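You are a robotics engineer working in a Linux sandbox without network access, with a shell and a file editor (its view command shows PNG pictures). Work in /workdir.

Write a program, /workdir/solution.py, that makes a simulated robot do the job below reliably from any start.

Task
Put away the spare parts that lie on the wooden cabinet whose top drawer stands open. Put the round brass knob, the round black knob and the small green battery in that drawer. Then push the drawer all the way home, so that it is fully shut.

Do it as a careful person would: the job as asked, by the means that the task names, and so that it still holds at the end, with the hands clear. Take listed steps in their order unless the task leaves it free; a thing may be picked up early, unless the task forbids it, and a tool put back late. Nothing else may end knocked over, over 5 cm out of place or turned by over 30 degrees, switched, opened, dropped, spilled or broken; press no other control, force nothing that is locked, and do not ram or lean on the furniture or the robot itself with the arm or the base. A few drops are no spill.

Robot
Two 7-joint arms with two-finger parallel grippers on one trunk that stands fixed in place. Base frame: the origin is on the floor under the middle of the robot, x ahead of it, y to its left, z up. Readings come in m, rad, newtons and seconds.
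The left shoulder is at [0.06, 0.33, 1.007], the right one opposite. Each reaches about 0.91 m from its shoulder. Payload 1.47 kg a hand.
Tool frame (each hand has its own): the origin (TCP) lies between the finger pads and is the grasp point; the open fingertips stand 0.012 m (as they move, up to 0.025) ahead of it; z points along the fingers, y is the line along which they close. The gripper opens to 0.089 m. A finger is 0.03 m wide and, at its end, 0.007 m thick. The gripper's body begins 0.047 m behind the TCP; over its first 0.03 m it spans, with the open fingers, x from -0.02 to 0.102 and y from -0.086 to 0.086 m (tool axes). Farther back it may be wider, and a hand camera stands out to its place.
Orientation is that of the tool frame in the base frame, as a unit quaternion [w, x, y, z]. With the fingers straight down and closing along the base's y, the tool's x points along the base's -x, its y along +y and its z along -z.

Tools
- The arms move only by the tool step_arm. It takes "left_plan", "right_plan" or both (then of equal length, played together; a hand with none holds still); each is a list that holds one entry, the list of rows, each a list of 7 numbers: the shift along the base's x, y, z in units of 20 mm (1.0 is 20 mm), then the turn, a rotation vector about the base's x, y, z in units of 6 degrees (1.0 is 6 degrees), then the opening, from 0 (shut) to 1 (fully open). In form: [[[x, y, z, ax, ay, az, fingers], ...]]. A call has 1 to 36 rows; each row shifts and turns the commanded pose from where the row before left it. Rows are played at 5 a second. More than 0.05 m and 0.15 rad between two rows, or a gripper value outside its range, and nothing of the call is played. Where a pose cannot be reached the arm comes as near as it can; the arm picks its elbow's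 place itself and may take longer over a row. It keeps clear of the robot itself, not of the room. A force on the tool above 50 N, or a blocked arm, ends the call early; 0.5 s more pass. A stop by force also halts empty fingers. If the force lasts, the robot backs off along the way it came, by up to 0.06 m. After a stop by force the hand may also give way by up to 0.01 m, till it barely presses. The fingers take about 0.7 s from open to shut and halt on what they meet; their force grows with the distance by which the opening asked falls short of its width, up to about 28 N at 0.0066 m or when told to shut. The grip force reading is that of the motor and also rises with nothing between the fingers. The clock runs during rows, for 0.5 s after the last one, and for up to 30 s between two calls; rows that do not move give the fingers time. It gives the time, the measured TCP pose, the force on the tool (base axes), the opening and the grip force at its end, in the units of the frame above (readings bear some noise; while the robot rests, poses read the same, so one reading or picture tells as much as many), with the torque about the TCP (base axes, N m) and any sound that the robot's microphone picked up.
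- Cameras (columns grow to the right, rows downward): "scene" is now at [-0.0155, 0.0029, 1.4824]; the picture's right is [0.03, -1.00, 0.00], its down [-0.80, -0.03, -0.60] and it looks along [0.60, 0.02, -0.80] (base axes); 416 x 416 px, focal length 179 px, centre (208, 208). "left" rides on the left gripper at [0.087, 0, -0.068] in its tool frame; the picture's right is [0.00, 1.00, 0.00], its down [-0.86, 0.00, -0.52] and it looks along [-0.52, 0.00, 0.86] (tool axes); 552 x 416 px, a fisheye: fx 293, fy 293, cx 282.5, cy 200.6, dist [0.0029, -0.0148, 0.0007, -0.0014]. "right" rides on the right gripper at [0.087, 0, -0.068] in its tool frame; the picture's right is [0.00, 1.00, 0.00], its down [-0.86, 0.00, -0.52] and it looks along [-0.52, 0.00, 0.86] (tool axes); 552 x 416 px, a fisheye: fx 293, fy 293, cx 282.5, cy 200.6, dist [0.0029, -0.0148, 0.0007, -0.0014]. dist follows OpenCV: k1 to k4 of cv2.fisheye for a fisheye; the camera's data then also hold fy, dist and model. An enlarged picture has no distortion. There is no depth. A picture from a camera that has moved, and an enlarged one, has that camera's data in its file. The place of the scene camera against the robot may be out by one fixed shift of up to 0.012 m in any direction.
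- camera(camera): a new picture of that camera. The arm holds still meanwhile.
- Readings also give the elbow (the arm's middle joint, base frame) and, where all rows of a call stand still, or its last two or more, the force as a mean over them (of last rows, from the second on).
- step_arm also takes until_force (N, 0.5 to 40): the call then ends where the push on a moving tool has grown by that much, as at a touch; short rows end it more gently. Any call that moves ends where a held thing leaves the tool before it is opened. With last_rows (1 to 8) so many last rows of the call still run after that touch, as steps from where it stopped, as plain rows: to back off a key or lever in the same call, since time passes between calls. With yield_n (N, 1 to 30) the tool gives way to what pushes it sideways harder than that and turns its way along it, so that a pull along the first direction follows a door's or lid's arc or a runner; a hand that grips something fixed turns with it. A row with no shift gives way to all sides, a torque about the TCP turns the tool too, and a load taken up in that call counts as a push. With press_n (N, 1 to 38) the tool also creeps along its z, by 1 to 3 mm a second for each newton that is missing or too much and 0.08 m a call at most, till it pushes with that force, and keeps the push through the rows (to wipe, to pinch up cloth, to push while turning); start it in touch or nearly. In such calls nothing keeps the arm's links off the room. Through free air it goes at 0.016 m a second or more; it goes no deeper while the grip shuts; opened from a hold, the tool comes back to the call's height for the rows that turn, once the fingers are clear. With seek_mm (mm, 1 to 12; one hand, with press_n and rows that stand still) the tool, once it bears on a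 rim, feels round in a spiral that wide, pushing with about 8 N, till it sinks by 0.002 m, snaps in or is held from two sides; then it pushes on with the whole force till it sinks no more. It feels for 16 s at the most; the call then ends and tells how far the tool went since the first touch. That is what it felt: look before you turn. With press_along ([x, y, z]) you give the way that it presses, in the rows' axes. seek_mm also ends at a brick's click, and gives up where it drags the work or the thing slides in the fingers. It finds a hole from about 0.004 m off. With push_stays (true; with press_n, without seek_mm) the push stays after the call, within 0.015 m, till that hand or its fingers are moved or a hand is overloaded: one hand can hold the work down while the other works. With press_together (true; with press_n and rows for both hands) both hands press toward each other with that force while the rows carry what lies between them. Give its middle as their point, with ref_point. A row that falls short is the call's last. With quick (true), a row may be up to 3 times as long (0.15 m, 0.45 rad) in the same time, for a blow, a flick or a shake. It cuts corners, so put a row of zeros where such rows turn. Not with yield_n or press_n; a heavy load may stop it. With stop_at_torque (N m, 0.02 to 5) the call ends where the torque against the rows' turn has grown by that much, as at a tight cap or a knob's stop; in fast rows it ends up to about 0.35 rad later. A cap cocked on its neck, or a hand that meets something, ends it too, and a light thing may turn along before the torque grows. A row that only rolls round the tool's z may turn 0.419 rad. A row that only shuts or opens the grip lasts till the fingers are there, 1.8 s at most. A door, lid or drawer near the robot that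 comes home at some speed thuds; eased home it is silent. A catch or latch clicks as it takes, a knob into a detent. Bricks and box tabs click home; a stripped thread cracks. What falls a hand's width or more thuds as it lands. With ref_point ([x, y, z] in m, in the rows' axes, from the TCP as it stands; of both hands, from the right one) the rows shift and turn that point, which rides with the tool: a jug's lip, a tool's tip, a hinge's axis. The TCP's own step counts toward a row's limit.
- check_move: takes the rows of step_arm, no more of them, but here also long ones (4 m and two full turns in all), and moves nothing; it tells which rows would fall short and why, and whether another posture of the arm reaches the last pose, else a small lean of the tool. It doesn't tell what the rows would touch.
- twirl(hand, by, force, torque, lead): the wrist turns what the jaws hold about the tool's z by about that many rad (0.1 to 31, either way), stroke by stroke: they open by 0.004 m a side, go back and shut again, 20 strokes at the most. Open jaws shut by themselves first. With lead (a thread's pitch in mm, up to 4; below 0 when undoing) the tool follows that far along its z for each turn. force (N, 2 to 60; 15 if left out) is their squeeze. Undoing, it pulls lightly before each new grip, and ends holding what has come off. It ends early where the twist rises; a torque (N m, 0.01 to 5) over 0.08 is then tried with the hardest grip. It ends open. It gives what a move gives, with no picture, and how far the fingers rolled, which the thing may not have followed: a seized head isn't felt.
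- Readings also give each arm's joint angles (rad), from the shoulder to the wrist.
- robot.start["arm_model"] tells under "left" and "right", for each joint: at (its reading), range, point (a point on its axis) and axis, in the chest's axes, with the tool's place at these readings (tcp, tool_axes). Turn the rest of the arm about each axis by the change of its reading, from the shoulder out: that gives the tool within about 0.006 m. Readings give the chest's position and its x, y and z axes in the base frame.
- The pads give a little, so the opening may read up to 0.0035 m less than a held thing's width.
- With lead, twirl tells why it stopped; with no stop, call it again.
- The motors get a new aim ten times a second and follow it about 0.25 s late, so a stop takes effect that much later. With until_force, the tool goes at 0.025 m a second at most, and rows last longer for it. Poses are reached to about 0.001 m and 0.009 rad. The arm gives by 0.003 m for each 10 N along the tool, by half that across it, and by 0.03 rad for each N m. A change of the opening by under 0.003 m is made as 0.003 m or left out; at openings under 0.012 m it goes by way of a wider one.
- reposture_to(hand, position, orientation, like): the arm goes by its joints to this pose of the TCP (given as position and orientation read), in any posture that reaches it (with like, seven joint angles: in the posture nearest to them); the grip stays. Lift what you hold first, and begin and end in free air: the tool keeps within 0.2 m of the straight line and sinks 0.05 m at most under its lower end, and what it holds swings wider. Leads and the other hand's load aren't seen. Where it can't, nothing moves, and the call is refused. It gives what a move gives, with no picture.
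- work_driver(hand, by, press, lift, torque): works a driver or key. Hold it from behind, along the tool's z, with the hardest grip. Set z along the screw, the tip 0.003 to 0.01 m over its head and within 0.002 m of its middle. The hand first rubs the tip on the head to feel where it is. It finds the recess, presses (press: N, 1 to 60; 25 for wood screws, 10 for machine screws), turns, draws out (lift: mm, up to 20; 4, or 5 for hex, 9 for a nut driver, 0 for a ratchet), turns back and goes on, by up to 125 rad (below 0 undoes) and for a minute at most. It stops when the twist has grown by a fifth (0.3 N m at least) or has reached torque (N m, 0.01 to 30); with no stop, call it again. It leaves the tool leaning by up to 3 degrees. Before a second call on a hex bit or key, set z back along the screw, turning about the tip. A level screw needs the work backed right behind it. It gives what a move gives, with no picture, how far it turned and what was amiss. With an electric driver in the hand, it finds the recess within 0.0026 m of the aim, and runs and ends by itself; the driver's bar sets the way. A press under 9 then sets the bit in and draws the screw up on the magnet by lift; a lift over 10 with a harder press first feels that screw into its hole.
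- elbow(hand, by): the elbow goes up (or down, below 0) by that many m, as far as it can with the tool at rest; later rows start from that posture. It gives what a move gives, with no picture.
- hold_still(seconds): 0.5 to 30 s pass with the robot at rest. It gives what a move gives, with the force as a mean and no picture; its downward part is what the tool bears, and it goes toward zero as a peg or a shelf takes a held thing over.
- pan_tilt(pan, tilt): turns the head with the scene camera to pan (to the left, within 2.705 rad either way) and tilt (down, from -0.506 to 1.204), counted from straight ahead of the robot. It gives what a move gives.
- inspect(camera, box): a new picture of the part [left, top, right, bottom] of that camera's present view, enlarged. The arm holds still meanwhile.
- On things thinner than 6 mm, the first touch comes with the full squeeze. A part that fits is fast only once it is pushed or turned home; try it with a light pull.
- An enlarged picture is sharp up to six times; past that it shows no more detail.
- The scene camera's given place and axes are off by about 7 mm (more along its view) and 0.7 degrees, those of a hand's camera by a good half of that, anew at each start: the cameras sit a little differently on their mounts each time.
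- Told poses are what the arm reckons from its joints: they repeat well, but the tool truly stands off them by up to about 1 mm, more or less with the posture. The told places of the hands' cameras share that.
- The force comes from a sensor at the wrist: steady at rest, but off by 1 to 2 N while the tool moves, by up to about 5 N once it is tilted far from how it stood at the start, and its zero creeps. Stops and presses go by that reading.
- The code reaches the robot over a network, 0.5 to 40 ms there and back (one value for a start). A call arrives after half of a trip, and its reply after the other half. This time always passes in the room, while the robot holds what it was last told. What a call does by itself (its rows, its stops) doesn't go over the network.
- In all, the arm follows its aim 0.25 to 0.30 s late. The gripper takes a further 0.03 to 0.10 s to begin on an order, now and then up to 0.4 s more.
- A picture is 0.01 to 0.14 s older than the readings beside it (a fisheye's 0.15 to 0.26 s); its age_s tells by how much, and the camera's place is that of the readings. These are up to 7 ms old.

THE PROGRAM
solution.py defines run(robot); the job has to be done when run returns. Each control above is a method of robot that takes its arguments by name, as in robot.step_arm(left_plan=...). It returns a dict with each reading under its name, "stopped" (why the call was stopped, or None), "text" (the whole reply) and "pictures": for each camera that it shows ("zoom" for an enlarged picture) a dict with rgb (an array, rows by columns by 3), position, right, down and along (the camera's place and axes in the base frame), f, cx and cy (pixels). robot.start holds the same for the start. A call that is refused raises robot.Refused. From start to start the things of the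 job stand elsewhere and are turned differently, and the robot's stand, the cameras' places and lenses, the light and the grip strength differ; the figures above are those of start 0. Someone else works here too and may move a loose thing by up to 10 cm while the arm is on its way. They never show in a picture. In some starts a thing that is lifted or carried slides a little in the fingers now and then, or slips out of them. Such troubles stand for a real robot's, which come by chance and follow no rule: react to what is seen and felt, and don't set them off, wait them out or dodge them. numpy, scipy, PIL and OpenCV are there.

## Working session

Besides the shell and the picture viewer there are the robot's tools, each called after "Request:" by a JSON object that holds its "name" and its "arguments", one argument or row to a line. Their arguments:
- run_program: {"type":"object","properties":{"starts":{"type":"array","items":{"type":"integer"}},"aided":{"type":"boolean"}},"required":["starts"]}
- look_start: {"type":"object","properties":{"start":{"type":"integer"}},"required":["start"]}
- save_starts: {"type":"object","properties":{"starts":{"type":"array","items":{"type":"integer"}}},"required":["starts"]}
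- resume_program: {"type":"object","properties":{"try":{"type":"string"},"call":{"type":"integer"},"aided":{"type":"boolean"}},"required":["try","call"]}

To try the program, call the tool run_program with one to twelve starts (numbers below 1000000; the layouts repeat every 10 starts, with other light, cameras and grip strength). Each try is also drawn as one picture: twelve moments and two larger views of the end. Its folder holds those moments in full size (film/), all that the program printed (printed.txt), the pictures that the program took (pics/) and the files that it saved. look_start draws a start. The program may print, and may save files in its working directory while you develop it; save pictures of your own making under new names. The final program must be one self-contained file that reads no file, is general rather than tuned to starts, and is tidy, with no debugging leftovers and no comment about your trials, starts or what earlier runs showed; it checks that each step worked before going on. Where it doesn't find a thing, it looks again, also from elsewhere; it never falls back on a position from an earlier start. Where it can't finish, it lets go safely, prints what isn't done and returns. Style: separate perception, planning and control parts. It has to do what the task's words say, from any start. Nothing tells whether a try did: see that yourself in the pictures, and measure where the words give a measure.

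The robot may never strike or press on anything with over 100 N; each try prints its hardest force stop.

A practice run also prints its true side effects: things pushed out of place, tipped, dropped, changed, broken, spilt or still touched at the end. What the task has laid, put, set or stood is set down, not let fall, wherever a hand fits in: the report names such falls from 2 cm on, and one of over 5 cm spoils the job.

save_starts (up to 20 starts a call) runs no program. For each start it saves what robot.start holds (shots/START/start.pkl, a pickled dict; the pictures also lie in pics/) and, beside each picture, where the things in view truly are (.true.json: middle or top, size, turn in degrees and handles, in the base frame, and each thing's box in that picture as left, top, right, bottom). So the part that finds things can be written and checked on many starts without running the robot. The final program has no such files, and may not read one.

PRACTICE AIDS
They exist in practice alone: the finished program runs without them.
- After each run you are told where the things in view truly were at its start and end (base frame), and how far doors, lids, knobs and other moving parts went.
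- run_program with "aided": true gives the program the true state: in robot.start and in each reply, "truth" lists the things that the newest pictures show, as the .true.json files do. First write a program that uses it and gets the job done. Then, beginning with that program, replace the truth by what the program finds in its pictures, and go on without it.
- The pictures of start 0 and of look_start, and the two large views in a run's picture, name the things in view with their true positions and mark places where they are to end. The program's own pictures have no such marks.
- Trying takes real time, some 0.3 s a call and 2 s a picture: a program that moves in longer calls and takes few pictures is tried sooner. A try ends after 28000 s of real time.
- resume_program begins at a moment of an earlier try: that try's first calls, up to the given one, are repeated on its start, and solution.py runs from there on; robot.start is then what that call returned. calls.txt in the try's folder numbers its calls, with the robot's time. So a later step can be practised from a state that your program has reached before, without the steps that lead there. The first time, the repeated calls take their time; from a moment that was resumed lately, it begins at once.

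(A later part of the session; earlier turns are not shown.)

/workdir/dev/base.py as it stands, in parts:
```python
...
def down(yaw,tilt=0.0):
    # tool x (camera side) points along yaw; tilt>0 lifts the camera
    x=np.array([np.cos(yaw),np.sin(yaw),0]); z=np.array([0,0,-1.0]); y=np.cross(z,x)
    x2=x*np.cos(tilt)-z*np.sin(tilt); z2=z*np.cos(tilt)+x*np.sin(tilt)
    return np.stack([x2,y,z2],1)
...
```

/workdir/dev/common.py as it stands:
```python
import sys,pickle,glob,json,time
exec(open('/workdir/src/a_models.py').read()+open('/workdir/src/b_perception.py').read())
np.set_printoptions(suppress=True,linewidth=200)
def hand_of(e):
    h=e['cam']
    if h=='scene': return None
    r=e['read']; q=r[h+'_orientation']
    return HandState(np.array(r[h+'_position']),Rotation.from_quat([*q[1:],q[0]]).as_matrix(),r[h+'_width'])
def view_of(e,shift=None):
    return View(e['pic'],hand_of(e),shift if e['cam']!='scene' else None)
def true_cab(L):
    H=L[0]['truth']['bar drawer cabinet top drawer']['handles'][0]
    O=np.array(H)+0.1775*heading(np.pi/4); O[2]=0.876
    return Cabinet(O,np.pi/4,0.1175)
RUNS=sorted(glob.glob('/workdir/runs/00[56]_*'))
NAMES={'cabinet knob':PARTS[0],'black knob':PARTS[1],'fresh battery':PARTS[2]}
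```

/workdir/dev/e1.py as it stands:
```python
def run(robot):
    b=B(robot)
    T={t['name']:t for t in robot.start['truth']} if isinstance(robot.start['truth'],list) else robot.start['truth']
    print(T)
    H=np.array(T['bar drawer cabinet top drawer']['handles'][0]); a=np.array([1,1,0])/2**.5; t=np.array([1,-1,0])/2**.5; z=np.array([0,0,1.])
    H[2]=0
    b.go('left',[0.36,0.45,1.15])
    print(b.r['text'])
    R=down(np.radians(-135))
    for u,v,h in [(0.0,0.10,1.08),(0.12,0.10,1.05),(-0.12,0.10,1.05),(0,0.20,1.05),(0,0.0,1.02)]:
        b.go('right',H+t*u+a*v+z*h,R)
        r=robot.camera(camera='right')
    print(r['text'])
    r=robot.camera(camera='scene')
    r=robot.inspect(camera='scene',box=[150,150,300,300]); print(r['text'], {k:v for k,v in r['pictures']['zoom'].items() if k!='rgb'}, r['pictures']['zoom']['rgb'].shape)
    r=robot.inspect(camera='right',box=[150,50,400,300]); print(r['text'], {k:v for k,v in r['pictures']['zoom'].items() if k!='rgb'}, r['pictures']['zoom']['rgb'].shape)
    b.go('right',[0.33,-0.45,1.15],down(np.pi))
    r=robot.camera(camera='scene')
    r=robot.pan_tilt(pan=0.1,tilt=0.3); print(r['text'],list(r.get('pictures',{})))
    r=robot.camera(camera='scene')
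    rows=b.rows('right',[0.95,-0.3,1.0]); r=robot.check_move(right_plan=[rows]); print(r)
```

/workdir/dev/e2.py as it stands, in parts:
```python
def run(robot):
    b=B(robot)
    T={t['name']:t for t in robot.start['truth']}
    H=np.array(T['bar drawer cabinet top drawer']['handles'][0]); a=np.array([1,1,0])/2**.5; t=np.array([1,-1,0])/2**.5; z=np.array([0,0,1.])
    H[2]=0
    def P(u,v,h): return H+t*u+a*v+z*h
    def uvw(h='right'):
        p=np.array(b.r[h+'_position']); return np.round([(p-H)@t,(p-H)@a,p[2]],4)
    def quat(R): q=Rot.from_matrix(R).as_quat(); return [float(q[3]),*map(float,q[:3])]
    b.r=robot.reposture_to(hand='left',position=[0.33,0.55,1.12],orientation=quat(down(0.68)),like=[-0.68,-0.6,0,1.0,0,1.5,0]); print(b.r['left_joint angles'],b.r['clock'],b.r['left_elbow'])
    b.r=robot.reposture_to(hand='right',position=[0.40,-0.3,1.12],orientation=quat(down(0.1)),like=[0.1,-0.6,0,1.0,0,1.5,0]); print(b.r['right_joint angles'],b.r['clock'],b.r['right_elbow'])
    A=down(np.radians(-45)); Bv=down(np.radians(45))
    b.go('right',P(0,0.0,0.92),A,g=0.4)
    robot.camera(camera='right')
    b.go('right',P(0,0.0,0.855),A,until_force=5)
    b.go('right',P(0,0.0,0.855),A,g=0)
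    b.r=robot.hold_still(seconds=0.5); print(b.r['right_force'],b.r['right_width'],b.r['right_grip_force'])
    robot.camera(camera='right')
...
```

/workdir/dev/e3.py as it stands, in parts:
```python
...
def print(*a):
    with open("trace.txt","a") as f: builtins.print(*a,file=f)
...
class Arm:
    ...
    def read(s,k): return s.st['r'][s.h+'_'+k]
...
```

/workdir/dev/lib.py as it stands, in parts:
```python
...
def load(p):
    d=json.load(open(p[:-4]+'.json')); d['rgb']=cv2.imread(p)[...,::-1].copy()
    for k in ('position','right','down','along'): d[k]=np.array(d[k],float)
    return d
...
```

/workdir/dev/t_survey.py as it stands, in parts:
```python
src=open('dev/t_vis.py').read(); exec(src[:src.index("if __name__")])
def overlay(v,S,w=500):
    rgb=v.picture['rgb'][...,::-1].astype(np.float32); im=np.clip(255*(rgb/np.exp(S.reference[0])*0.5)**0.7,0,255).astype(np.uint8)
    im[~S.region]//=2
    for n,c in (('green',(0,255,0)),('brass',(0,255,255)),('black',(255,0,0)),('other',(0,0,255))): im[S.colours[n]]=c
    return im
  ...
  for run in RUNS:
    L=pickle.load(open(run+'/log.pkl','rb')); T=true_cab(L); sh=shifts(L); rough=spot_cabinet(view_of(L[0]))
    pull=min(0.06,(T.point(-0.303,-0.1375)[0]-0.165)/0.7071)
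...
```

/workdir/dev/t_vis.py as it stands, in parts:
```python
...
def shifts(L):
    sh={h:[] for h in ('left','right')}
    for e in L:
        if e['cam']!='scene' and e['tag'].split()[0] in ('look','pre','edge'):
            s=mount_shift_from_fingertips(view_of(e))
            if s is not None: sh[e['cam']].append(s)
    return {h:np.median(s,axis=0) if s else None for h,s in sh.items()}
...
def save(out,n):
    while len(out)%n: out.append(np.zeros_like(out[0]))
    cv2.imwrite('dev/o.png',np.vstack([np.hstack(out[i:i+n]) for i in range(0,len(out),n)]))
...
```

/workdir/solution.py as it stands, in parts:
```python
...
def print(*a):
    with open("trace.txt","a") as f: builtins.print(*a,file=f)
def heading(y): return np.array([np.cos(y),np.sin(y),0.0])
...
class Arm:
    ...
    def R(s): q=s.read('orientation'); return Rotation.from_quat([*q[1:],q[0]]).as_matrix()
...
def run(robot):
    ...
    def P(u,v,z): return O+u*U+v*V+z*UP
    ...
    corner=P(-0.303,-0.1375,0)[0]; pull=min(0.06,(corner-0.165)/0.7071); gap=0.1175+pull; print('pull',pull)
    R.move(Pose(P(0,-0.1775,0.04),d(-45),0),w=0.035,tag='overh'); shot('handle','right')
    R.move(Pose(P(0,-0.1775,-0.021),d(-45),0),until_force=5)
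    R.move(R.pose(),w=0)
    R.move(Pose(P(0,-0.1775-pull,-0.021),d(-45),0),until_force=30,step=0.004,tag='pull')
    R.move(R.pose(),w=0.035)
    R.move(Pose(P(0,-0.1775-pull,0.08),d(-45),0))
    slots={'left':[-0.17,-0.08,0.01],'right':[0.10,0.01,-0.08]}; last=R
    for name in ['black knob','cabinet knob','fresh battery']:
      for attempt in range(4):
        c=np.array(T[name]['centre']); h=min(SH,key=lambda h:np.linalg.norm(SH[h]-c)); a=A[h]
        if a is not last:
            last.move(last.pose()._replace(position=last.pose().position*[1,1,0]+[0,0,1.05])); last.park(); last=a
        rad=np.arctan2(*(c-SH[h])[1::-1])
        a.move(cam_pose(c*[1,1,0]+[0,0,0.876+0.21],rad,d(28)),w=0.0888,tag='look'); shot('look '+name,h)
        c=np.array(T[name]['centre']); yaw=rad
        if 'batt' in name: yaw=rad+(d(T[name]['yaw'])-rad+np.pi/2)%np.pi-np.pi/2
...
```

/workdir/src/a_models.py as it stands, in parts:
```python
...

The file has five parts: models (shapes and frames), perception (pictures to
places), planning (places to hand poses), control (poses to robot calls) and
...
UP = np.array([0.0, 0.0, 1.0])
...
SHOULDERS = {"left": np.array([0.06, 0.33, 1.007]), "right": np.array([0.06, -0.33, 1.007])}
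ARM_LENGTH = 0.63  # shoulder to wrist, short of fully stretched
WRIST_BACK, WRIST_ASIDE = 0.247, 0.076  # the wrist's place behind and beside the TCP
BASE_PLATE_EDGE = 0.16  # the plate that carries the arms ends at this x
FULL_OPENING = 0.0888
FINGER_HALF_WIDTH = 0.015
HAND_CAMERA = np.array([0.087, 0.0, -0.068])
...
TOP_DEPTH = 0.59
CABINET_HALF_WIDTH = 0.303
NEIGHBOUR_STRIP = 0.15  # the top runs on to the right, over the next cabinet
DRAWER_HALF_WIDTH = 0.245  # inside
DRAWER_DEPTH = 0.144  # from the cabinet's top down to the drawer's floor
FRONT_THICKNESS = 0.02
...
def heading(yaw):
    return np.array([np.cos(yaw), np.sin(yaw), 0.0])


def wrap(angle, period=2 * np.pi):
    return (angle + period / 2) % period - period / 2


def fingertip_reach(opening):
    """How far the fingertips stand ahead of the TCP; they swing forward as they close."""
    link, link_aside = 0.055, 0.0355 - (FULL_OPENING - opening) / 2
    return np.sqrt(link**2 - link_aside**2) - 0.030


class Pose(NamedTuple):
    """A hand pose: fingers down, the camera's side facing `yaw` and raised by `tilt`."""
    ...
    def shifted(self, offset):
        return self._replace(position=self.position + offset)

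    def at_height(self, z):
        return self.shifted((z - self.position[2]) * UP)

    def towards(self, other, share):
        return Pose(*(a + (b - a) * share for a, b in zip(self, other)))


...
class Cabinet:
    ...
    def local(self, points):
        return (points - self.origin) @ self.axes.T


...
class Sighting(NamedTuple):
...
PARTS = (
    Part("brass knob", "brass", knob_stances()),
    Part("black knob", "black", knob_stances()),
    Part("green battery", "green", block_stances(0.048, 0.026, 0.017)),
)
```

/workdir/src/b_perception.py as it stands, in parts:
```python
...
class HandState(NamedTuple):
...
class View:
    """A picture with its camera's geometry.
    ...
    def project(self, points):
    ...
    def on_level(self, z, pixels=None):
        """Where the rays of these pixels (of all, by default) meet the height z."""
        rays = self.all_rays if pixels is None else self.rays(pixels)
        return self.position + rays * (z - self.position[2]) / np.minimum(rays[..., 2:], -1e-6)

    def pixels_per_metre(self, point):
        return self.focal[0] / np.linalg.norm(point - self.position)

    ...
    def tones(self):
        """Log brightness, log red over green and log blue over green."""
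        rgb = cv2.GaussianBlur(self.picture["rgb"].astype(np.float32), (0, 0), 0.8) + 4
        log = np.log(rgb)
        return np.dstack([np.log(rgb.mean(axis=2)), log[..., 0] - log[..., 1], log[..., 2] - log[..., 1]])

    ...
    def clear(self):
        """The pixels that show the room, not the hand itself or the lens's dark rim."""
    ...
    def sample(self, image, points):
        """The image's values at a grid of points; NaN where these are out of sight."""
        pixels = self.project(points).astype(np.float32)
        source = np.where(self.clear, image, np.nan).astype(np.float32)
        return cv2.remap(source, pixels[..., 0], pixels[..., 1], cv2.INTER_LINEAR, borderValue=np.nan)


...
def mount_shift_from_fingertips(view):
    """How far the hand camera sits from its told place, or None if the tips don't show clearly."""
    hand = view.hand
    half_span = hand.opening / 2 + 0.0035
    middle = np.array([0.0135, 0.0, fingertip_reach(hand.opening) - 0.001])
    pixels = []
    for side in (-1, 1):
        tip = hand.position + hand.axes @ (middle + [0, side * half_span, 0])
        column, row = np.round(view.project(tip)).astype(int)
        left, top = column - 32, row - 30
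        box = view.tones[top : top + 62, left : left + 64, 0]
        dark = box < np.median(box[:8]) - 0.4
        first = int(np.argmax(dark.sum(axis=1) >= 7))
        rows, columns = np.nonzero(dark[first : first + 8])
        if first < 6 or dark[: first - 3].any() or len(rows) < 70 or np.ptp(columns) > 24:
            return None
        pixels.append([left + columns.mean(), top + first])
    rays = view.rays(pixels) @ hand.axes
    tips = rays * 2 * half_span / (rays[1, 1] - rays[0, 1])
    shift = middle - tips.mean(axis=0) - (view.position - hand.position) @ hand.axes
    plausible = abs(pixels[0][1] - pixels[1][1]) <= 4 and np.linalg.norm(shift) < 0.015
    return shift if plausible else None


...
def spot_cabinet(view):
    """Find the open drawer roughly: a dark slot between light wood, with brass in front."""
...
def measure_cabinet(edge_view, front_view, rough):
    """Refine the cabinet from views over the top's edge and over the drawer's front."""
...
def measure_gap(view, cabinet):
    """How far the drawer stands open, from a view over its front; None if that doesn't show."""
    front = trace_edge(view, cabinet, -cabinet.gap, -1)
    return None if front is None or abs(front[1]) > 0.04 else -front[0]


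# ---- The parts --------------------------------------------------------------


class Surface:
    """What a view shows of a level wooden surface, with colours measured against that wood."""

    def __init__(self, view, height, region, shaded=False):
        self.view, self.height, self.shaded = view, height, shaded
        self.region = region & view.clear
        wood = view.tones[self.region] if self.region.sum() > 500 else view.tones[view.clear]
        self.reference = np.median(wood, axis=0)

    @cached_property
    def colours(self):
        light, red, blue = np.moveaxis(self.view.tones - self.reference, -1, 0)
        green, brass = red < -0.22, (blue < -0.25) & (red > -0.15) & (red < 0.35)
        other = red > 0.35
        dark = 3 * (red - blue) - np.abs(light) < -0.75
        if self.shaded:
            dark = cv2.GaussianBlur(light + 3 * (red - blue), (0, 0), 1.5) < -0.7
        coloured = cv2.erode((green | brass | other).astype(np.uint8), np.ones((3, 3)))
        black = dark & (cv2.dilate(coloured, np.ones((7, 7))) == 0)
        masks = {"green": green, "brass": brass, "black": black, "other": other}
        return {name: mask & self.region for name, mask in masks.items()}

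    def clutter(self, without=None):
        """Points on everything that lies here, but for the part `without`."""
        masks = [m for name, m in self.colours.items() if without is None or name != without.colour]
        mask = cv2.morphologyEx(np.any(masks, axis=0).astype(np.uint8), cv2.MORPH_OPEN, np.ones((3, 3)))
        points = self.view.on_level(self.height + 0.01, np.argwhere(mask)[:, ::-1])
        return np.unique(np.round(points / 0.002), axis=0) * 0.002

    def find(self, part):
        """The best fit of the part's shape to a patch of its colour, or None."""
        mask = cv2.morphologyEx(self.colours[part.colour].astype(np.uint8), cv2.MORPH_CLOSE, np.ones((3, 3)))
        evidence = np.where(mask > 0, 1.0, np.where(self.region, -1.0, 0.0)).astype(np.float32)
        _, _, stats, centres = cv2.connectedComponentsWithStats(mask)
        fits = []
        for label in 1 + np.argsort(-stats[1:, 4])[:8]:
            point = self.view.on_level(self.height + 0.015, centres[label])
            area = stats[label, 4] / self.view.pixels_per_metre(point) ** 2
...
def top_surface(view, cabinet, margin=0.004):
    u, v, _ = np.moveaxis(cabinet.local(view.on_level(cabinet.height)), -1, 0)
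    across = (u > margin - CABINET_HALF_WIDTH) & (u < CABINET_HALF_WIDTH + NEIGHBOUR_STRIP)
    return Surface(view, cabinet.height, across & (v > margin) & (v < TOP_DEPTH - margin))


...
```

View /workdir/dev/o.png

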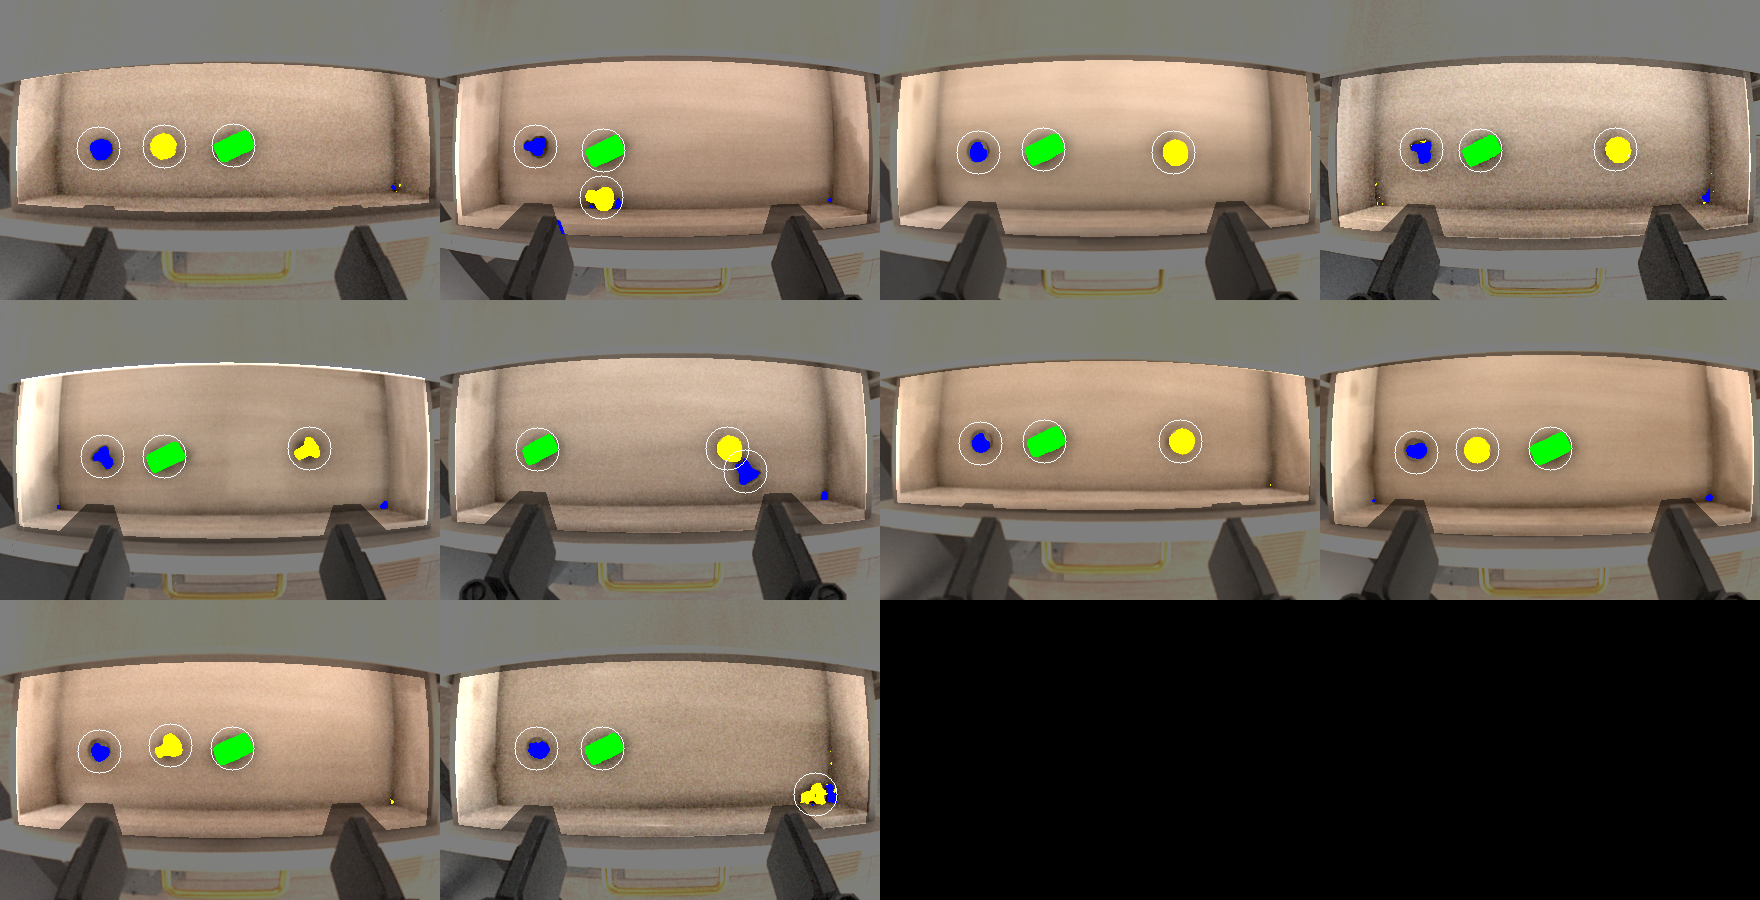

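```bash
cd /workdir && cat > dev/t_edge.py <<'EOF'
src=open('dev/t_survey.py').read(); exec(src[:src.rindex("if __name__")])
out=[]
for run,idx in (('006_start9',(19,20,21)),('006_start1',(5,6,7)),('006_start6',(11,12,13)),('006_start2',(13,14,8))):
    L=pickle.load(open('runs/'+run+'/log.pkl','rb')); T=true_cab(L); sh=shifts(L)
    for i in idx:
        e=L[i]; v=view_of(e,sh[e['cam']]); S=top_surface(v,T,-0.015); im=overlay(v,S); name=e['tag'].split(' ',1)[1]; p=NAMES[name]; f=S.find(p)
        print(run,i,e['tag'],'None' if f is None else f"{np.round(1000*(f.position-e['truth'][name]['centre'])[:2])} st{p.stances.index(f.stance)} q{f.quality:.2f} yaw {np.degrees(f.yaw):.0f}")
        out.append(im[100:380,100:470])
save(out,3)
EOF
python3 dev/t_edge.py
```

```text
006_start9 19 look cabinet knob [-1.  4.] st2 q0.92 yaw 129
006_start9 20 pre cabinet knob [-1.  2.] st2 q0.79 yaw 131
006_start9 21 at cabinet knob [-1.  1.] st2 q0.65 yaw 133
006_start1 5 look black knob [-1.  1.] st0 q0.93 yaw 0
006_start1 6 pre black knob [-3.  1.] st0 q0.95 yaw 0
006_start1 7 at black knob [-1.  2.] st0 q0.86 yaw 0
006_start6 11 look cabinet knob [-0. -6.] st0 q0.95 yaw 0
006_start6 12 pre cabinet knob [-2. -5.] st0 q0.89 yaw 0
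006_start6 13 at cabinet knob [ 0. -5.] st0 q0.78 yaw 0
006_start2 13 look cabinet knob [-1.  1.] st0 q0.97 yaw 0
006_start2 14 pre cabinet knob [-2.  2.] st0 q0.95 yaw 0
006_start2 8 pre black knob [1. 3.] st2 q0.76 yaw 58
```

View /workdir/dev/o.png

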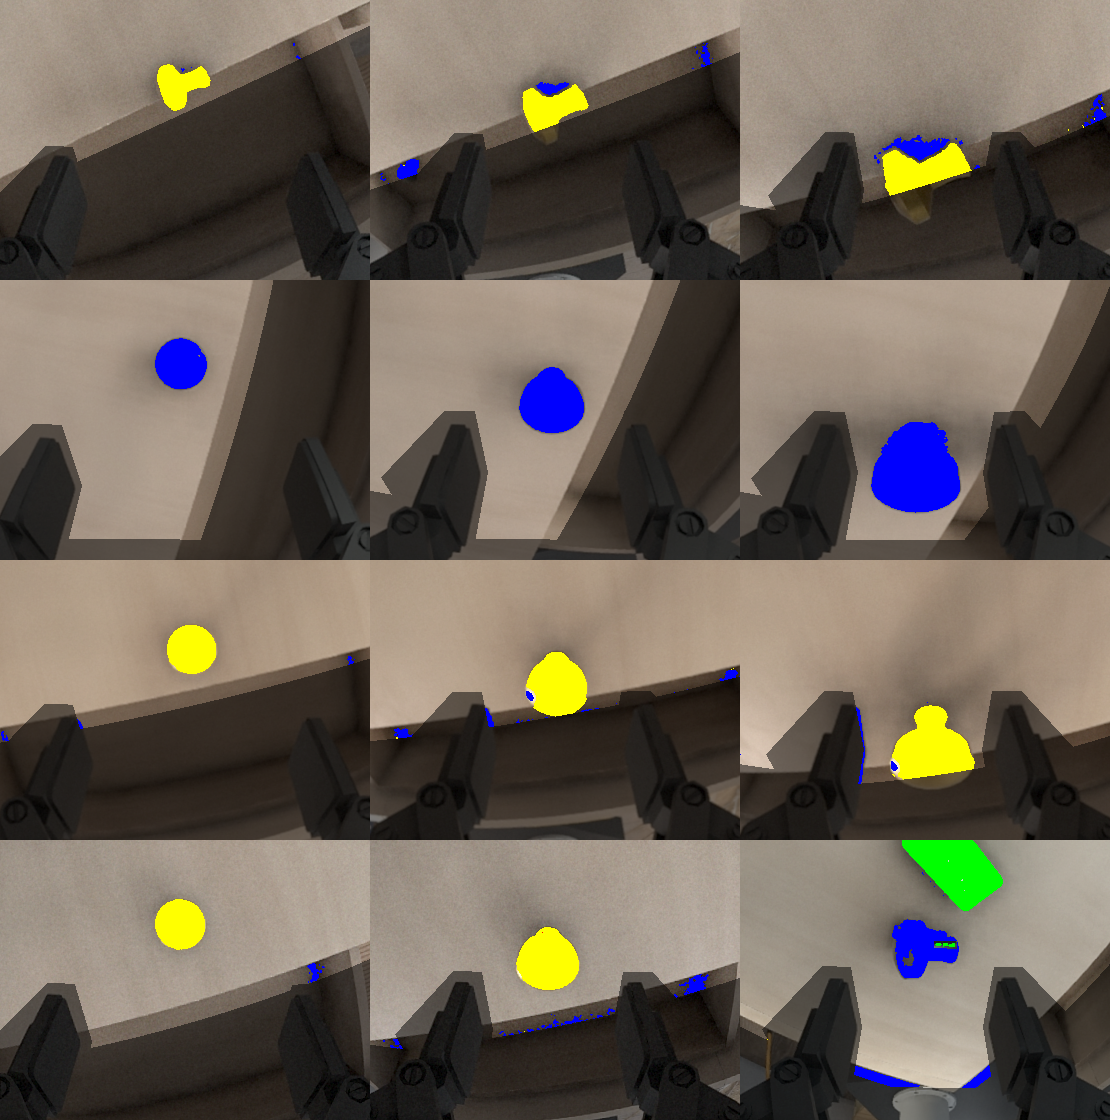

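```bash
cd /workdir && python3 - <<'EOF'
s=open('src/b_perception.py').read()
i=s.index('# ---- The parts')
head=s[:i]
head=head.replace("np.linalg.norm(shift) < 0.015","np.linalg.norm(shift) < 0.018")
head=head.replace('''    return None if front is None or abs(front[1]) > 0.04 else -front[0]
''','''    return None if front is None or abs(front[1]) > 0.04 else -front[0]


def measure_slit(view, cabinet):
    """The width of the dark slit behind a drawer's front that is home or nearly so."""
    cell = 0.0005
    grid = cabinet.point(*np.meshgrid(np.arange(-0.06, 0.06, 0.002), np.arange(-0.014, 0.008, cell)))
    light = np.median(view.sample(view.tones[..., 0], grid), axis=1)
    return cell * np.sum(~(light > top_surface(view, cabinet).reference[0] - 0.35))
''')
tail='''# ---- The parts --------------------------------------------------------------


class Surface:
    """What a view shows of a level wooden surface, with colours measured against that wood.

    `region` holds the pixels that show the surface, `fringe` those beside it into
    which a part may jut.
    """

    def __init__(self, view, height, region, fringe=False, shaded=False):
        self.view, self.height, self.shaded = view, height, shaded
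        self.region = region & view.clear
        self.searched = (region | fringe) & view.clear
        wood = view.tones[self.region] if self.region.sum() > 500 else view.tones[view.clear]
        self.reference = np.median(wood, axis=0)

    @cached_property
    def colours(self):
        light, red, blue = np.moveaxis(self.view.tones - self.reference, -1, 0)
        green, brass, other = red < -0.22, (blue < -0.25) & (red > -0.15) & (red < 0.35), red > 0.35
        # Shadows on wood are dark but warm; a black thing is cool, also where it shines.
        warmth = 3 * (red - blue)
        if self.shaded:
            dark = cv2.GaussianBlur(warmth + light, (0, 0), 1.5) < -0.7
        else:
            dark = warmth - np.abs(light) < -0.75
        coloured = cv2.erode((green | brass | other).astype(np.uint8), np.ones((3, 3)))
        black = dark & (cv2.dilate(coloured, np.ones((7, 7))) == 0)
        masks = {"green": green, "brass": brass, "black": black, "other": other}
        return {name: mask & self.searched for name, mask in masks.items()}

    def clutter(self, without=None):
        """Points on everything that lies here, but for the thing sighted as `without`."""
        mask = np.any(list(self.colours.values()), axis=0) & self.region
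        if without is not None:
            mask &= ~self._silhouette(without, grown_by=0.006)
        mask = cv2.morphologyEx(mask.astype(np.uint8), cv2.MORPH_OPEN, np.ones((3, 3)))
        points = self.view.on_level(self.height + 0.01, np.argwhere(mask)[:, ::-1])
        return np.unique(np.round(points / 0.002), axis=0) * 0.002

    def still_shows(self, part, sighting):
        """Whether the part's colour fills the place where it was sighted."""
        place = self._silhouette(sighting) & self.searched
        return self.colours[part.colour][place].sum() >= 0.55 * place.sum()

    def find(self, part):
        """The best fit of the part's shape to a patch of its colour, or None."""
        mask = cv2.morphologyEx(self.colours[part.colour].astype(np.uint8), cv2.MORPH_CLOSE, np.ones((3, 3)))
        evidence = np.where(mask > 0, 1.0, np.where(self.searched, -1.0, 0.0)).astype(np.float32)
        _, labels, stats, centres = cv2.connectedComponentsWithStats(mask)
        fits = []
        for label in 1 + np.argsort(-stats[1:, 4])[:8]:
            point = self.view.on_level(self.height + 0.015, centres[label])
            area = stats[label, 4] / self.view.pixels_per_metre(point) ** 2
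            if 1.5e-4 < area < 3.5e-3 and self.region[labels == label].mean() > 0.1:
                fits.append(self._fit(evidence, part, point - 0.015 * UP))
        best = max(fits, key=lambda fit: fit.quality, default=None)
        return best if best is not None and best.quality > 0.5 else None

    def _outlines(self, sighting):
        turn = Rotation.from_rotvec(sighting.yaw * UP).as_matrix()
        return [self.view.project(sighting.position + piece @ turn.T) for piece in sighting.stance.pieces]

    def _silhouette(self, sighting, grown_by=0.0):
        mask = np.zeros(self.view.shape, np.uint8)
        for outline in self._outlines(sighting):
            cv2.fillConvexPoly(mask, cv2.convexHull(np.round(outline).astype(np.int32)), 1)
        size = 2 * round(grown_by * self.view.pixels_per_metre(sighting.position)) + 1
        return cv2.dilate(mask, cv2.getStructuringElement(cv2.MORPH_ELLIPSE, (size, size))) > 0

    def _fit(self, evidence, part, near):
        def best(guesses):
            return max((self._slide(evidence, guess) for guess in guesses), key=lambda fit: fit[0])

        scores, fits = [], []
        for stance in part.stances:
            yaws = np.arange(0, stance.period or 1e-3, np.radians(15))
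            _, rough = best(Sighting(stance, near, yaw) for yaw in yaws)
            turns = np.radians(np.arange(-10, 11, 2)) if stance.period else [0.0]
            score, fit = best(rough._replace(yaw=rough.yaw + turn) for turn in turns)
            scores.append(score)
            fits.append(fit)
        scores[0] *= 1.04  # in doubt, it rests in its usual way
        return fits[np.argmax(scores)]

    def _slide(self, evidence, guess):
        """Slide the guess's silhouette to where it covers the most evidence: (score, sighting)."""
        view, outlines = self.view, self._outlines(guess)
        middle = guess.position + guess.stance.grip_height * UP
        scale = view.pixels_per_metre(middle)
        play, rim = int(0.015 * scale) + 2, int(0.004 * scale) + 2
        corner = np.floor(np.vstack(outlines).min(axis=0)) - rim
        size = (np.ceil(np.vstack(outlines).max(axis=0)) + rim - corner).astype(int)
        shape = np.zeros(size[::-1] * 4, np.uint8)
        for outline in outlines:
            fine = np.round((outline - corner) * 4 + 1.5).astype(np.int32)
            cv2.fillConvexPoly(shape, cv2.convexHull(fine), 255)
        shape = cv2.resize(shape, tuple(size), interpolation=cv2.INTER_AREA).astype(np.float32) / 255
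        to_window = np.float32([[1, 0, play - corner[0]], [0, 1, play - corner[1]]])
        window = cv2.warpAffine(evidence, to_window, tuple(size + 2 * play))
        _, score, _, (x, y) = cv2.minMaxLoc(cv2.matchTemplate(window, shape, cv2.TM_CCORR))
        found = window[y : y + size[1], x : x + size[0]] > 0
        overlap = (shape * found).sum()
        quality = overlap / (shape.sum() + found.sum() - overlap)
        moved = view.on_level(middle[2], view.project(middle) + [x - play, y - play])
        return score, guess._replace(position=guess.position + moved - middle, quality=quality)


def top_surface(view, cabinet):
    margin = 0.012 if view.hand is None else 0.004
    u, v, _ = np.moveaxis(cabinet.local(view.on_level(cabinet.height)), -1, 0)
    across = (u > margin - CABINET_HALF_WIDTH) & (u < CABINET_HALF_WIDTH + NEIGHBOUR_STRIP)
    region = across & (v > margin) & (v < TOP_DEPTH - 0.015)
    over_drawer = (np.abs(u) < DRAWER_HALF_WIDTH) & (v > -0.03) & (v <= margin)
    return Surface(view, cabinet.height, region, fringe=over_drawer & (view.hand is not None))


def drawer_surface(view, cabinet):
    region = np.ones(view.shape, bool)
    for drop in (0.0, 0.03):
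        u, v, _ = np.moveaxis(cabinet.local(view.on_level(cabinet.height - drop)), -1, 0)
        region &= (np.abs(u) < DRAWER_HALF_WIDTH - 0.005) & (v > 0.003 - cabinet.gap) & (v < -0.003)
    return Surface(view, cabinet.height - DRAWER_DEPTH, region, shaded=True)


def box_round_top(view, cabinet):
    """The square [left, top, right, bottom] of the view that holds the cabinet's top."""
    corners = view.project(cabinet.point(*np.meshgrid([-0.33, 0.43], [-0.03, TOP_DEPTH]))).reshape(-1, 2)
    size = min(np.ptp(corners, axis=0).max(), *view.shape)
    middle = (corners.min(axis=0) + corners.max(axis=0)) / 2
    corner = np.clip(middle - size / 2, 0, np.array(view.shape[::-1]) - size)
    return [int(x) for x in (*corner, *(corner + size))]


def turn_between(before, after):
    period = before.stance.period
    return wrap(after.yaw - before.yaw, period) if period else 0.0


def has_stayed(before, after):
    """Whether two sightings show the part lying in the same way at the same place."""
    same_way = after.stance is before.stance and abs(turn_between(before, after)) < np.radians(12)
    return same_way and distance(before, after) < 0.006
'''
open('src/b_perception.py','w').write(head+tail)
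m=open('src/a_models.py').read()
m=m.replace('''def fingertip_reach(opening):''','''def distance(one, other):
    return np.linalg.norm(one.position - other.position)


def fingertip_reach(opening):''')
open('src/a_models.py','w').write(m)
EOF
cat > src/c_planning.py <<'EOF'


# =============================================================================
# Planning
# =============================================================================

LOOK_TILT = np.radians(30)  # points the hand's camera straight down
TILTS = np.radians(np.arange(0, 61, 5))
LIFT = 0.04  # a part is carried this far above the top
CLEAR_HEIGHT = 0.08  # with the TCP this far above the top, the hand passes over everything on it
NEEDED_GAP, ROOMY_GAP = 0.144, 0.18  # openings of the drawer for the hand to fit in


class Grasp(NamedTuple):
    side: str
    pose: Pose
    width: float
    opening: float

    @property
    def hover(self):
        return self.pose.shifted(-0.05 / np.cos(self.pose.tilt) * self.pose.axes[:, 2])

    @property
    def lifted(self):
        return self.pose.shifted(LIFT * UP)


class Route(NamedTuple):
    """The way of a part into the drawer; it leads over the top or the drawer throughout."""

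    brink: Pose
    above: Pose
    entry: Pose
    floor: Pose


def nearer_side(point):
    return min(SHOULDERS, key=lambda side: np.linalg.norm(point - SHOULDERS[side]))


def outward(side, point):
    """The yaw that leaves the wrist the most room to turn either way."""
    offset = point - SHOULDERS[side]
    return np.arctan2(offset[1], offset[0])


def handiest_yaw(side, point, yaws):
    return outward(side, point) + min((wrap(yaw - outward(side, point)) for yaw in yaws), key=abs)


def within_reach(side, *poses):
    def stretch(pose):
        fingers = pose.axes[:, 2]
        wrist = pose.position - WRIST_BACK * fingers - SHOULDERS[side]
        along = wrist @ fingers
        return np.hypot(np.linalg.norm(wrist - along * fingers) - WRIST_ASIDE, along)

    return all(stretch(pose) < ARM_LENGTH for pose in poses)


def rest_pose(side):
    """A pose beside the robot, out of the head's view and of the other arm's way."""
    sign = np.sign(SHOULDERS[side][1])
    return Pose(np.array([0.33, sign * 0.55, 1.12]), sign * 0.68)


def retreat_pose(side, pose):
    """A pose near the shoulder, from which the arm can swing to rest clear of the furniture."""
    yaw = outward(side, pose.position)
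    return Pose(SHOULDERS[side] + 0.42 * heading(yaw) + 0.06 * UP, yaw)


# ---- Looking ----------------------------------------------------------------


def camera_pose(place, yaw, tilt=LOOK_TILT):
    return Pose(place - Pose(place, yaw, tilt).axes @ HAND_CAMERA, yaw, tilt)


def look_down_pose(side, cabinet, point, height=0.21):
    """Looks down on the point, from as nearly above it as the arm reaches and the wall allows."""
    u, v, _ = cabinet.local(point)
    target = cabinet.point(u, min(v, TOP_DEPTH - 0.13))
    yaw = outward(side, target)
    poses = [
        camera_pose(target - back * heading(yaw) + height * UP, yaw, LOOK_TILT + np.arctan2(back, height))
        for back in np.arange(0, 0.2, 0.02)
    ]
    return next((pose for pose in poses if within_reach(side, pose)), poses[-1])


def drawer_look_pose(cabinet, v, height=0.25):
    """Looks down from above the drawer's middle line, with the drawer across the picture."""
    return camera_pose(cabinet.point(0, v, height), cabinet.yaw)


def search_spots(cabinet):
    """Points from above which the hand's camera sees the whole top between them."""
    spots = ((0.0, 0.2), (-0.15, 0.14), (-0.15, 0.4), (0.12, 0.38), (0.2, 0.12))
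    return [cabinet.point(u, v) for u, v in spots]


def touch_poses(side, cabinet, clutter):
    """Poses over bare spots of the top, the barest first."""
    spots = [cabinet.point(u, v, CLEAR_HEIGHT) for u in np.arange(-0.2, 0.21, 0.05) for v in (0.03, 0.08)]
    poses = [Pose(spot, outward(side, spot)) for spot in spots]

    def merit(pose):
        room = np.linalg.norm((clutter - pose.position)[:, :2], axis=1).min(initial=0.09)
        return room - 0.05 * np.linalg.norm(pose.position - cabinet.origin)

    return sorted((pose for pose in poses if within_reach(side, pose)), key=merit, reverse=True)


# ---- The drawer -------------------------------------------------------------


def handle_pose(side, cabinet):
    """Has the handle's bar between the fingers' ends."""
    yaw = handiest_yaw(side, cabinet.handle, cabinet.yaw + np.radians([-90, 90]))
    return Pose(cabinet.handle + 0.011 * UP, yaw)


def extra_pull(cabinet):
    """How much farther to open the drawer for the hand, short of the robot's own plate."""
    corners = cabinet.point(np.array([-1, 1]) * CABINET_HALF_WIDTH, -cabinet.gap - FRONT_THICKNESS)
    room = (corners[:, 0].min() - BASE_PLATE_EDGE - 0.004) / max(np.cos(cabinet.yaw), 0.1)
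    return min(ROOMY_GAP - cabinet.gap, room)


def plan_routes(side, cabinet, start, taken):
    """Ways from `start` to free places on the drawer's floor, the best first."""
    yaw = handiest_yaw(side, cabinet.point(0, -cabinet.gap / 2), cabinet.yaw + np.radians([-65, 65]))
    camera_side = np.sign(heading(yaw) @ cabinet.axes[0])
    start_u, _, carry_w = cabinet.local(start.position)
    carry_w += 0.02 * np.sin(start.tilt)  # set upright, a slanted hand's load hangs lower
    ranked = []
    for u in camera_side * np.arange(-0.17, 0.125, 0.029):
        above = Pose(cabinet.point(u, -cabinet.gap / 2, carry_w), yaw)
        entry, floor = above.at_height(cabinet.height), above.at_height(cabinet.height - DRAWER_DEPTH)
        brinks = (Pose(cabinet.point(u, 0.045, carry_w), yaw, tilt) for tilt in TILTS)
        brink = next((pose for pose in brinks if within_reach(side, pose)), None)
        if brink is not None and within_reach(side, above, floor):
            room = min((np.linalg.norm(place - floor.position) for place in taken), default=np.inf)
            cost = abs(u - start_u) + 2 * brink.tilt / np.pi + 20 * max(0.085 - room, 0)
            ranked.append((cost, Route(brink, above, entry, floor)))
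    return [route for _, route in sorted(ranked, key=lambda entry: entry[0])]


# ---- Grasping ---------------------------------------------------------------


def grasp_pose(sighting, yaw, tilt, width):
    """Puts the middle of the pads on the part, with the fingertips just off the surface."""
    pose = Pose(sighting.position, yaw, tilt)
    across, back = np.meshgrid(np.linspace(-1, 1, 11) * FINGER_HALF_WIDTH, np.linspace(0, 0.036, 13))
    pad = np.outer(across, pose.axes[:, 0]) + np.outer(fingertip_reach(width) - back, pose.axes[:, 2])
    height = sighting.stance.tip_height - pad[:, 2].min()
    nearness = np.exp(-(((pad[:, 2] + height - sighting.stance.grip_height) / 0.003) ** 2))
    middle = nearness @ pad / nearness.sum()
    return pose.shifted([-middle[0], -middle[1], height])


def clearance(grasp, clutter):
    """The least distance from the open hand to the clutter; below zero where they overlap."""
    points = np.vstack([clutter - 0.005 * UP, clutter + 0.02 * UP])
    x, y, z = ((points - grasp.pose.position) @ grasp.pose.axes).T
    tip, half_opening = fingertip_reach(grasp.width), grasp.opening / 2
    boxes = ((0.016, half_opening + 0.012, tip), (0.016, half_opening + 0.04, tip - 0.035), (0.04, 0.086, -0.047))
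    gaps = [np.max([np.abs(x) - half_x, np.abs(y) - half_y, z - front], axis=0) for half_x, half_y, front in boxes]
    return np.min(gaps, initial=np.inf)


def clear_of_wall(pose, cabinet):
    extremes = np.array([[0.11, -0.03, -0.068], [0.11, 0.03, -0.068], [0, -0.08, -0.03], [0, 0.08, -0.03]])
    return cabinet.local(pose.position + extremes @ pose.axes.T)[:, 1].max() < TOP_DEPTH - 0.015


def possible_grasps(side, sighting, cabinet):
    """Each (grasp, drawback) that the arm reaches, with the hand as upright as it can be."""
    radial = outward(side, sighting.position)
    for (turn, width, drawback), flip in product(sighting.stance.grips, (0, np.pi)):
        swivel = wrap(sighting.yaw + turn + flip - radial)
        if abs(swivel) > np.radians(115):
            continue
        for tilt in TILTS:
            grasp = Grasp(side, grasp_pose(sighting, radial + swivel, tilt, width), width, 0.0)
            if within_reach(side, grasp.pose, grasp.hover, grasp.lifted) and clear_of_wall(grasp.pose, cabinet):
                awkwardness = drawback + tilt / np.radians(15) + abs(swivel) / np.radians(70)
                yield grasp._replace(opening=max(width, 0.026) + 0.028), awkwardness
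                yield grasp._replace(opening=width + 0.014), awkwardness + 1.0
                break


def plan_grasps(sighting, clutter, cabinet, active_side, failed):
    """Grasps with either hand, the best first; those like one that has failed come later."""

    def cost(entry):
        grasp, drawback = entry
        crowding = max(0.01 - clearance(grasp, clutter), 0) / 0.0025
        alike = sum(old.side == grasp.side and abs(old.pose.yaw - grasp.pose.yaw) < 0.4 for old in failed)
        return drawback + crowding + alike + (grasp.side != active_side)

    entries = [entry for side in SHOULDERS for entry in possible_grasps(side, sighting, cabinet)]
    return [grasp for grasp, _ in sorted(entries, key=cost)]


def corrected(grasp, before, after):
    """The same grasp, for the part as it is sighted now."""
    yaw = grasp.pose.yaw + turn_between(before, after)
    return grasp._replace(pose=grasp_pose(after, yaw, grasp.pose.tilt, grasp.width))
EOF
cat > src/d_control.py <<'EOF'


# =============================================================================
# Control
# =============================================================================

ROW_TIME, MAX_ROWS = 0.2, 36
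SHIFT_UNIT, TURN_UNIT = 0.02, np.radians(6)
TURN_PER_ROW = 0.13
REST_JOINTS = [-0.68, -0.42, 0.0, 2.0, 0.0, 1.55, 0.0]  # each joint near the middle of its range
LIGHT_TOUCH = 4.0


class Setback(Exception):
    """A step hasn't worked; it may be tried again once the hand is clear."""


class Blocked(Setback):
    """The arm didn't get where it was sent."""


def require(condition, complaint):
    if not condition:
        raise Setback(complaint)


class Rig:
    """The robot with its newest readings. One arm works at a time; the other rests aside."""

    def __init__(self, robot):
        self.robot = robot
        self.readings = dict(robot.start)
        self.reply = {}
        self.arms = {side: Arm(self, side) for side in SHOULDERS}
        self.active = self.arms["right"]

    def call(self, name, **arguments):
        self.reply = getattr(self.robot, name)(**arguments)
        self.readings.update(self.reply)
        return self.reply

    def take(self, side):
        for arm in self.arms.values():
            if arm.side != side:
                arm.rest()
        self.active = self.arms[side]
        return self.active

    def rest_arms(self):
        for arm in self.arms.values():
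            arm.rest()

    def turn_head(self, pan, tilt):
        self.call("pan_tilt", pan=pan, tilt=tilt)
        self.call("hold_still", seconds=0.5)

    def head_view(self):
        return View(self.call("camera", camera="scene")["pictures"]["scene"])

    def enlarged_head_view(self, box):
        return View(self.call("inspect", camera="scene", box=box)["pictures"]["zoom"])

    def heard(self, sound):
        return sound in str(self.reply.get("heard", ""))


class Arm:
    def __init__(self, rig, side):
        self.rig, self.side = rig, side
        self.asked_opening = FULL_OPENING
        self.resting = False
        self.mount_shifts = []

    @property
    def state(self):
        position, (w, x, y, z), opening = (
            self.rig.readings[f"{self.side}_{name}"] for name in ("position", "orientation", "width")
        )
        return HandState(np.array(position), Rotation.from_quat([x, y, z, w]).as_matrix(), opening)

    @property
    def pose(self):
        position, axes, _ = self.state
        return Pose(position, np.arctan2(axes[0, 1], -axes[1, 1]), np.arctan2(axes[2, 0], -axes[2, 2]))

    @property
    def holding(self):
        return self.asked_opening == 0 and self.state.opening > 0.005

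    def _row(self, shift=np.zeros(3), turn=np.zeros(3)):
        row = [*shift / SHIFT_UNIT, *turn / TURN_UNIT, min(self.asked_opening / FULL_OPENING, 1)]
        return [float(x) for x in row]

    def _rows(self, poses, steps):
        """Rows that lead from the present pose through `poses`, in so many steps to each."""
        rows, start, last = [], self.pose, self.state
        for end in poses:
            for step in range(1, steps + 1):
                pose = start.towards(end, step / steps)
                turn = Rotation.from_matrix(pose.axes @ last.axes.T).as_rotvec()
                rows.append(self._row(pose.position - last.position, turn))
                last = pose
            start = end
        return rows

    def _send(self, name, rows, **options):
        return self.rig.call(name, **{f"{self.side}_plan": [rows]}, **options)

    def can_follow(self, *poses):
        return "fall short" not in self._send("check_move", self._rows(poses, MAX_ROWS // len(poses)))["text"]

    def move(self, pose, speed=0.15, guard=None):
        """Move straight; with `guard`, only till a push of so many newtons. Tells why it stopped short."""
        start = self.pose
        turn = np.hypot(pose.yaw - start.yaw, pose.tilt - start.tilt)
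        steps = np.ceil(max(distance(start, pose) / (speed * ROW_TIME), turn / TURN_PER_ROW, 1))
        options = {} if guard is None else {"until_force": guard}
        self.resting = False
        return self._send("step_arm", self._rows([pose], min(int(steps), MAX_ROWS)), **options)["stopped"]

    def feel(self, pose, force=LIGHT_TOUCH, speed=0.02):
        """Move slowly, till the hand is there or meets something. Tells whether it met something."""
        return bool(self.move(pose, speed, force))

    def travel(self, pose, opening=None):
        """Move through free air."""
        if opening is not None:
            self.asked_opening = opening
        if self.move(pose) or distance(self.pose, pose) > 0.02:
            raise Blocked(f"the {self.side} hand didn't get where it was sent")

    def carry(self, pose, guard=None):
        """Move with a part in the hand, and go on where that only shifted in the fingers."""
        for _ in range(4):
            stopped = self.move(pose, 0.1 if guard is None else 0.02, guard)
            require(self.holding, "it slipped out of the fingers")
            if "left the tool" not in (stopped or ""):
                break
        if guard is None and distance(self.pose, pose) > 0.006:
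            raise Blocked(f"the {self.side} hand didn't get where it was sent")

    def grip(self, opening):
        self.asked_opening = opening
        self._send("step_arm", [self._row()])

    def release(self):
        self.grip(min(max(self.state.opening, 0.032) + 0.01, FULL_OPENING))

    def rest(self):
        if self.resting:
            return
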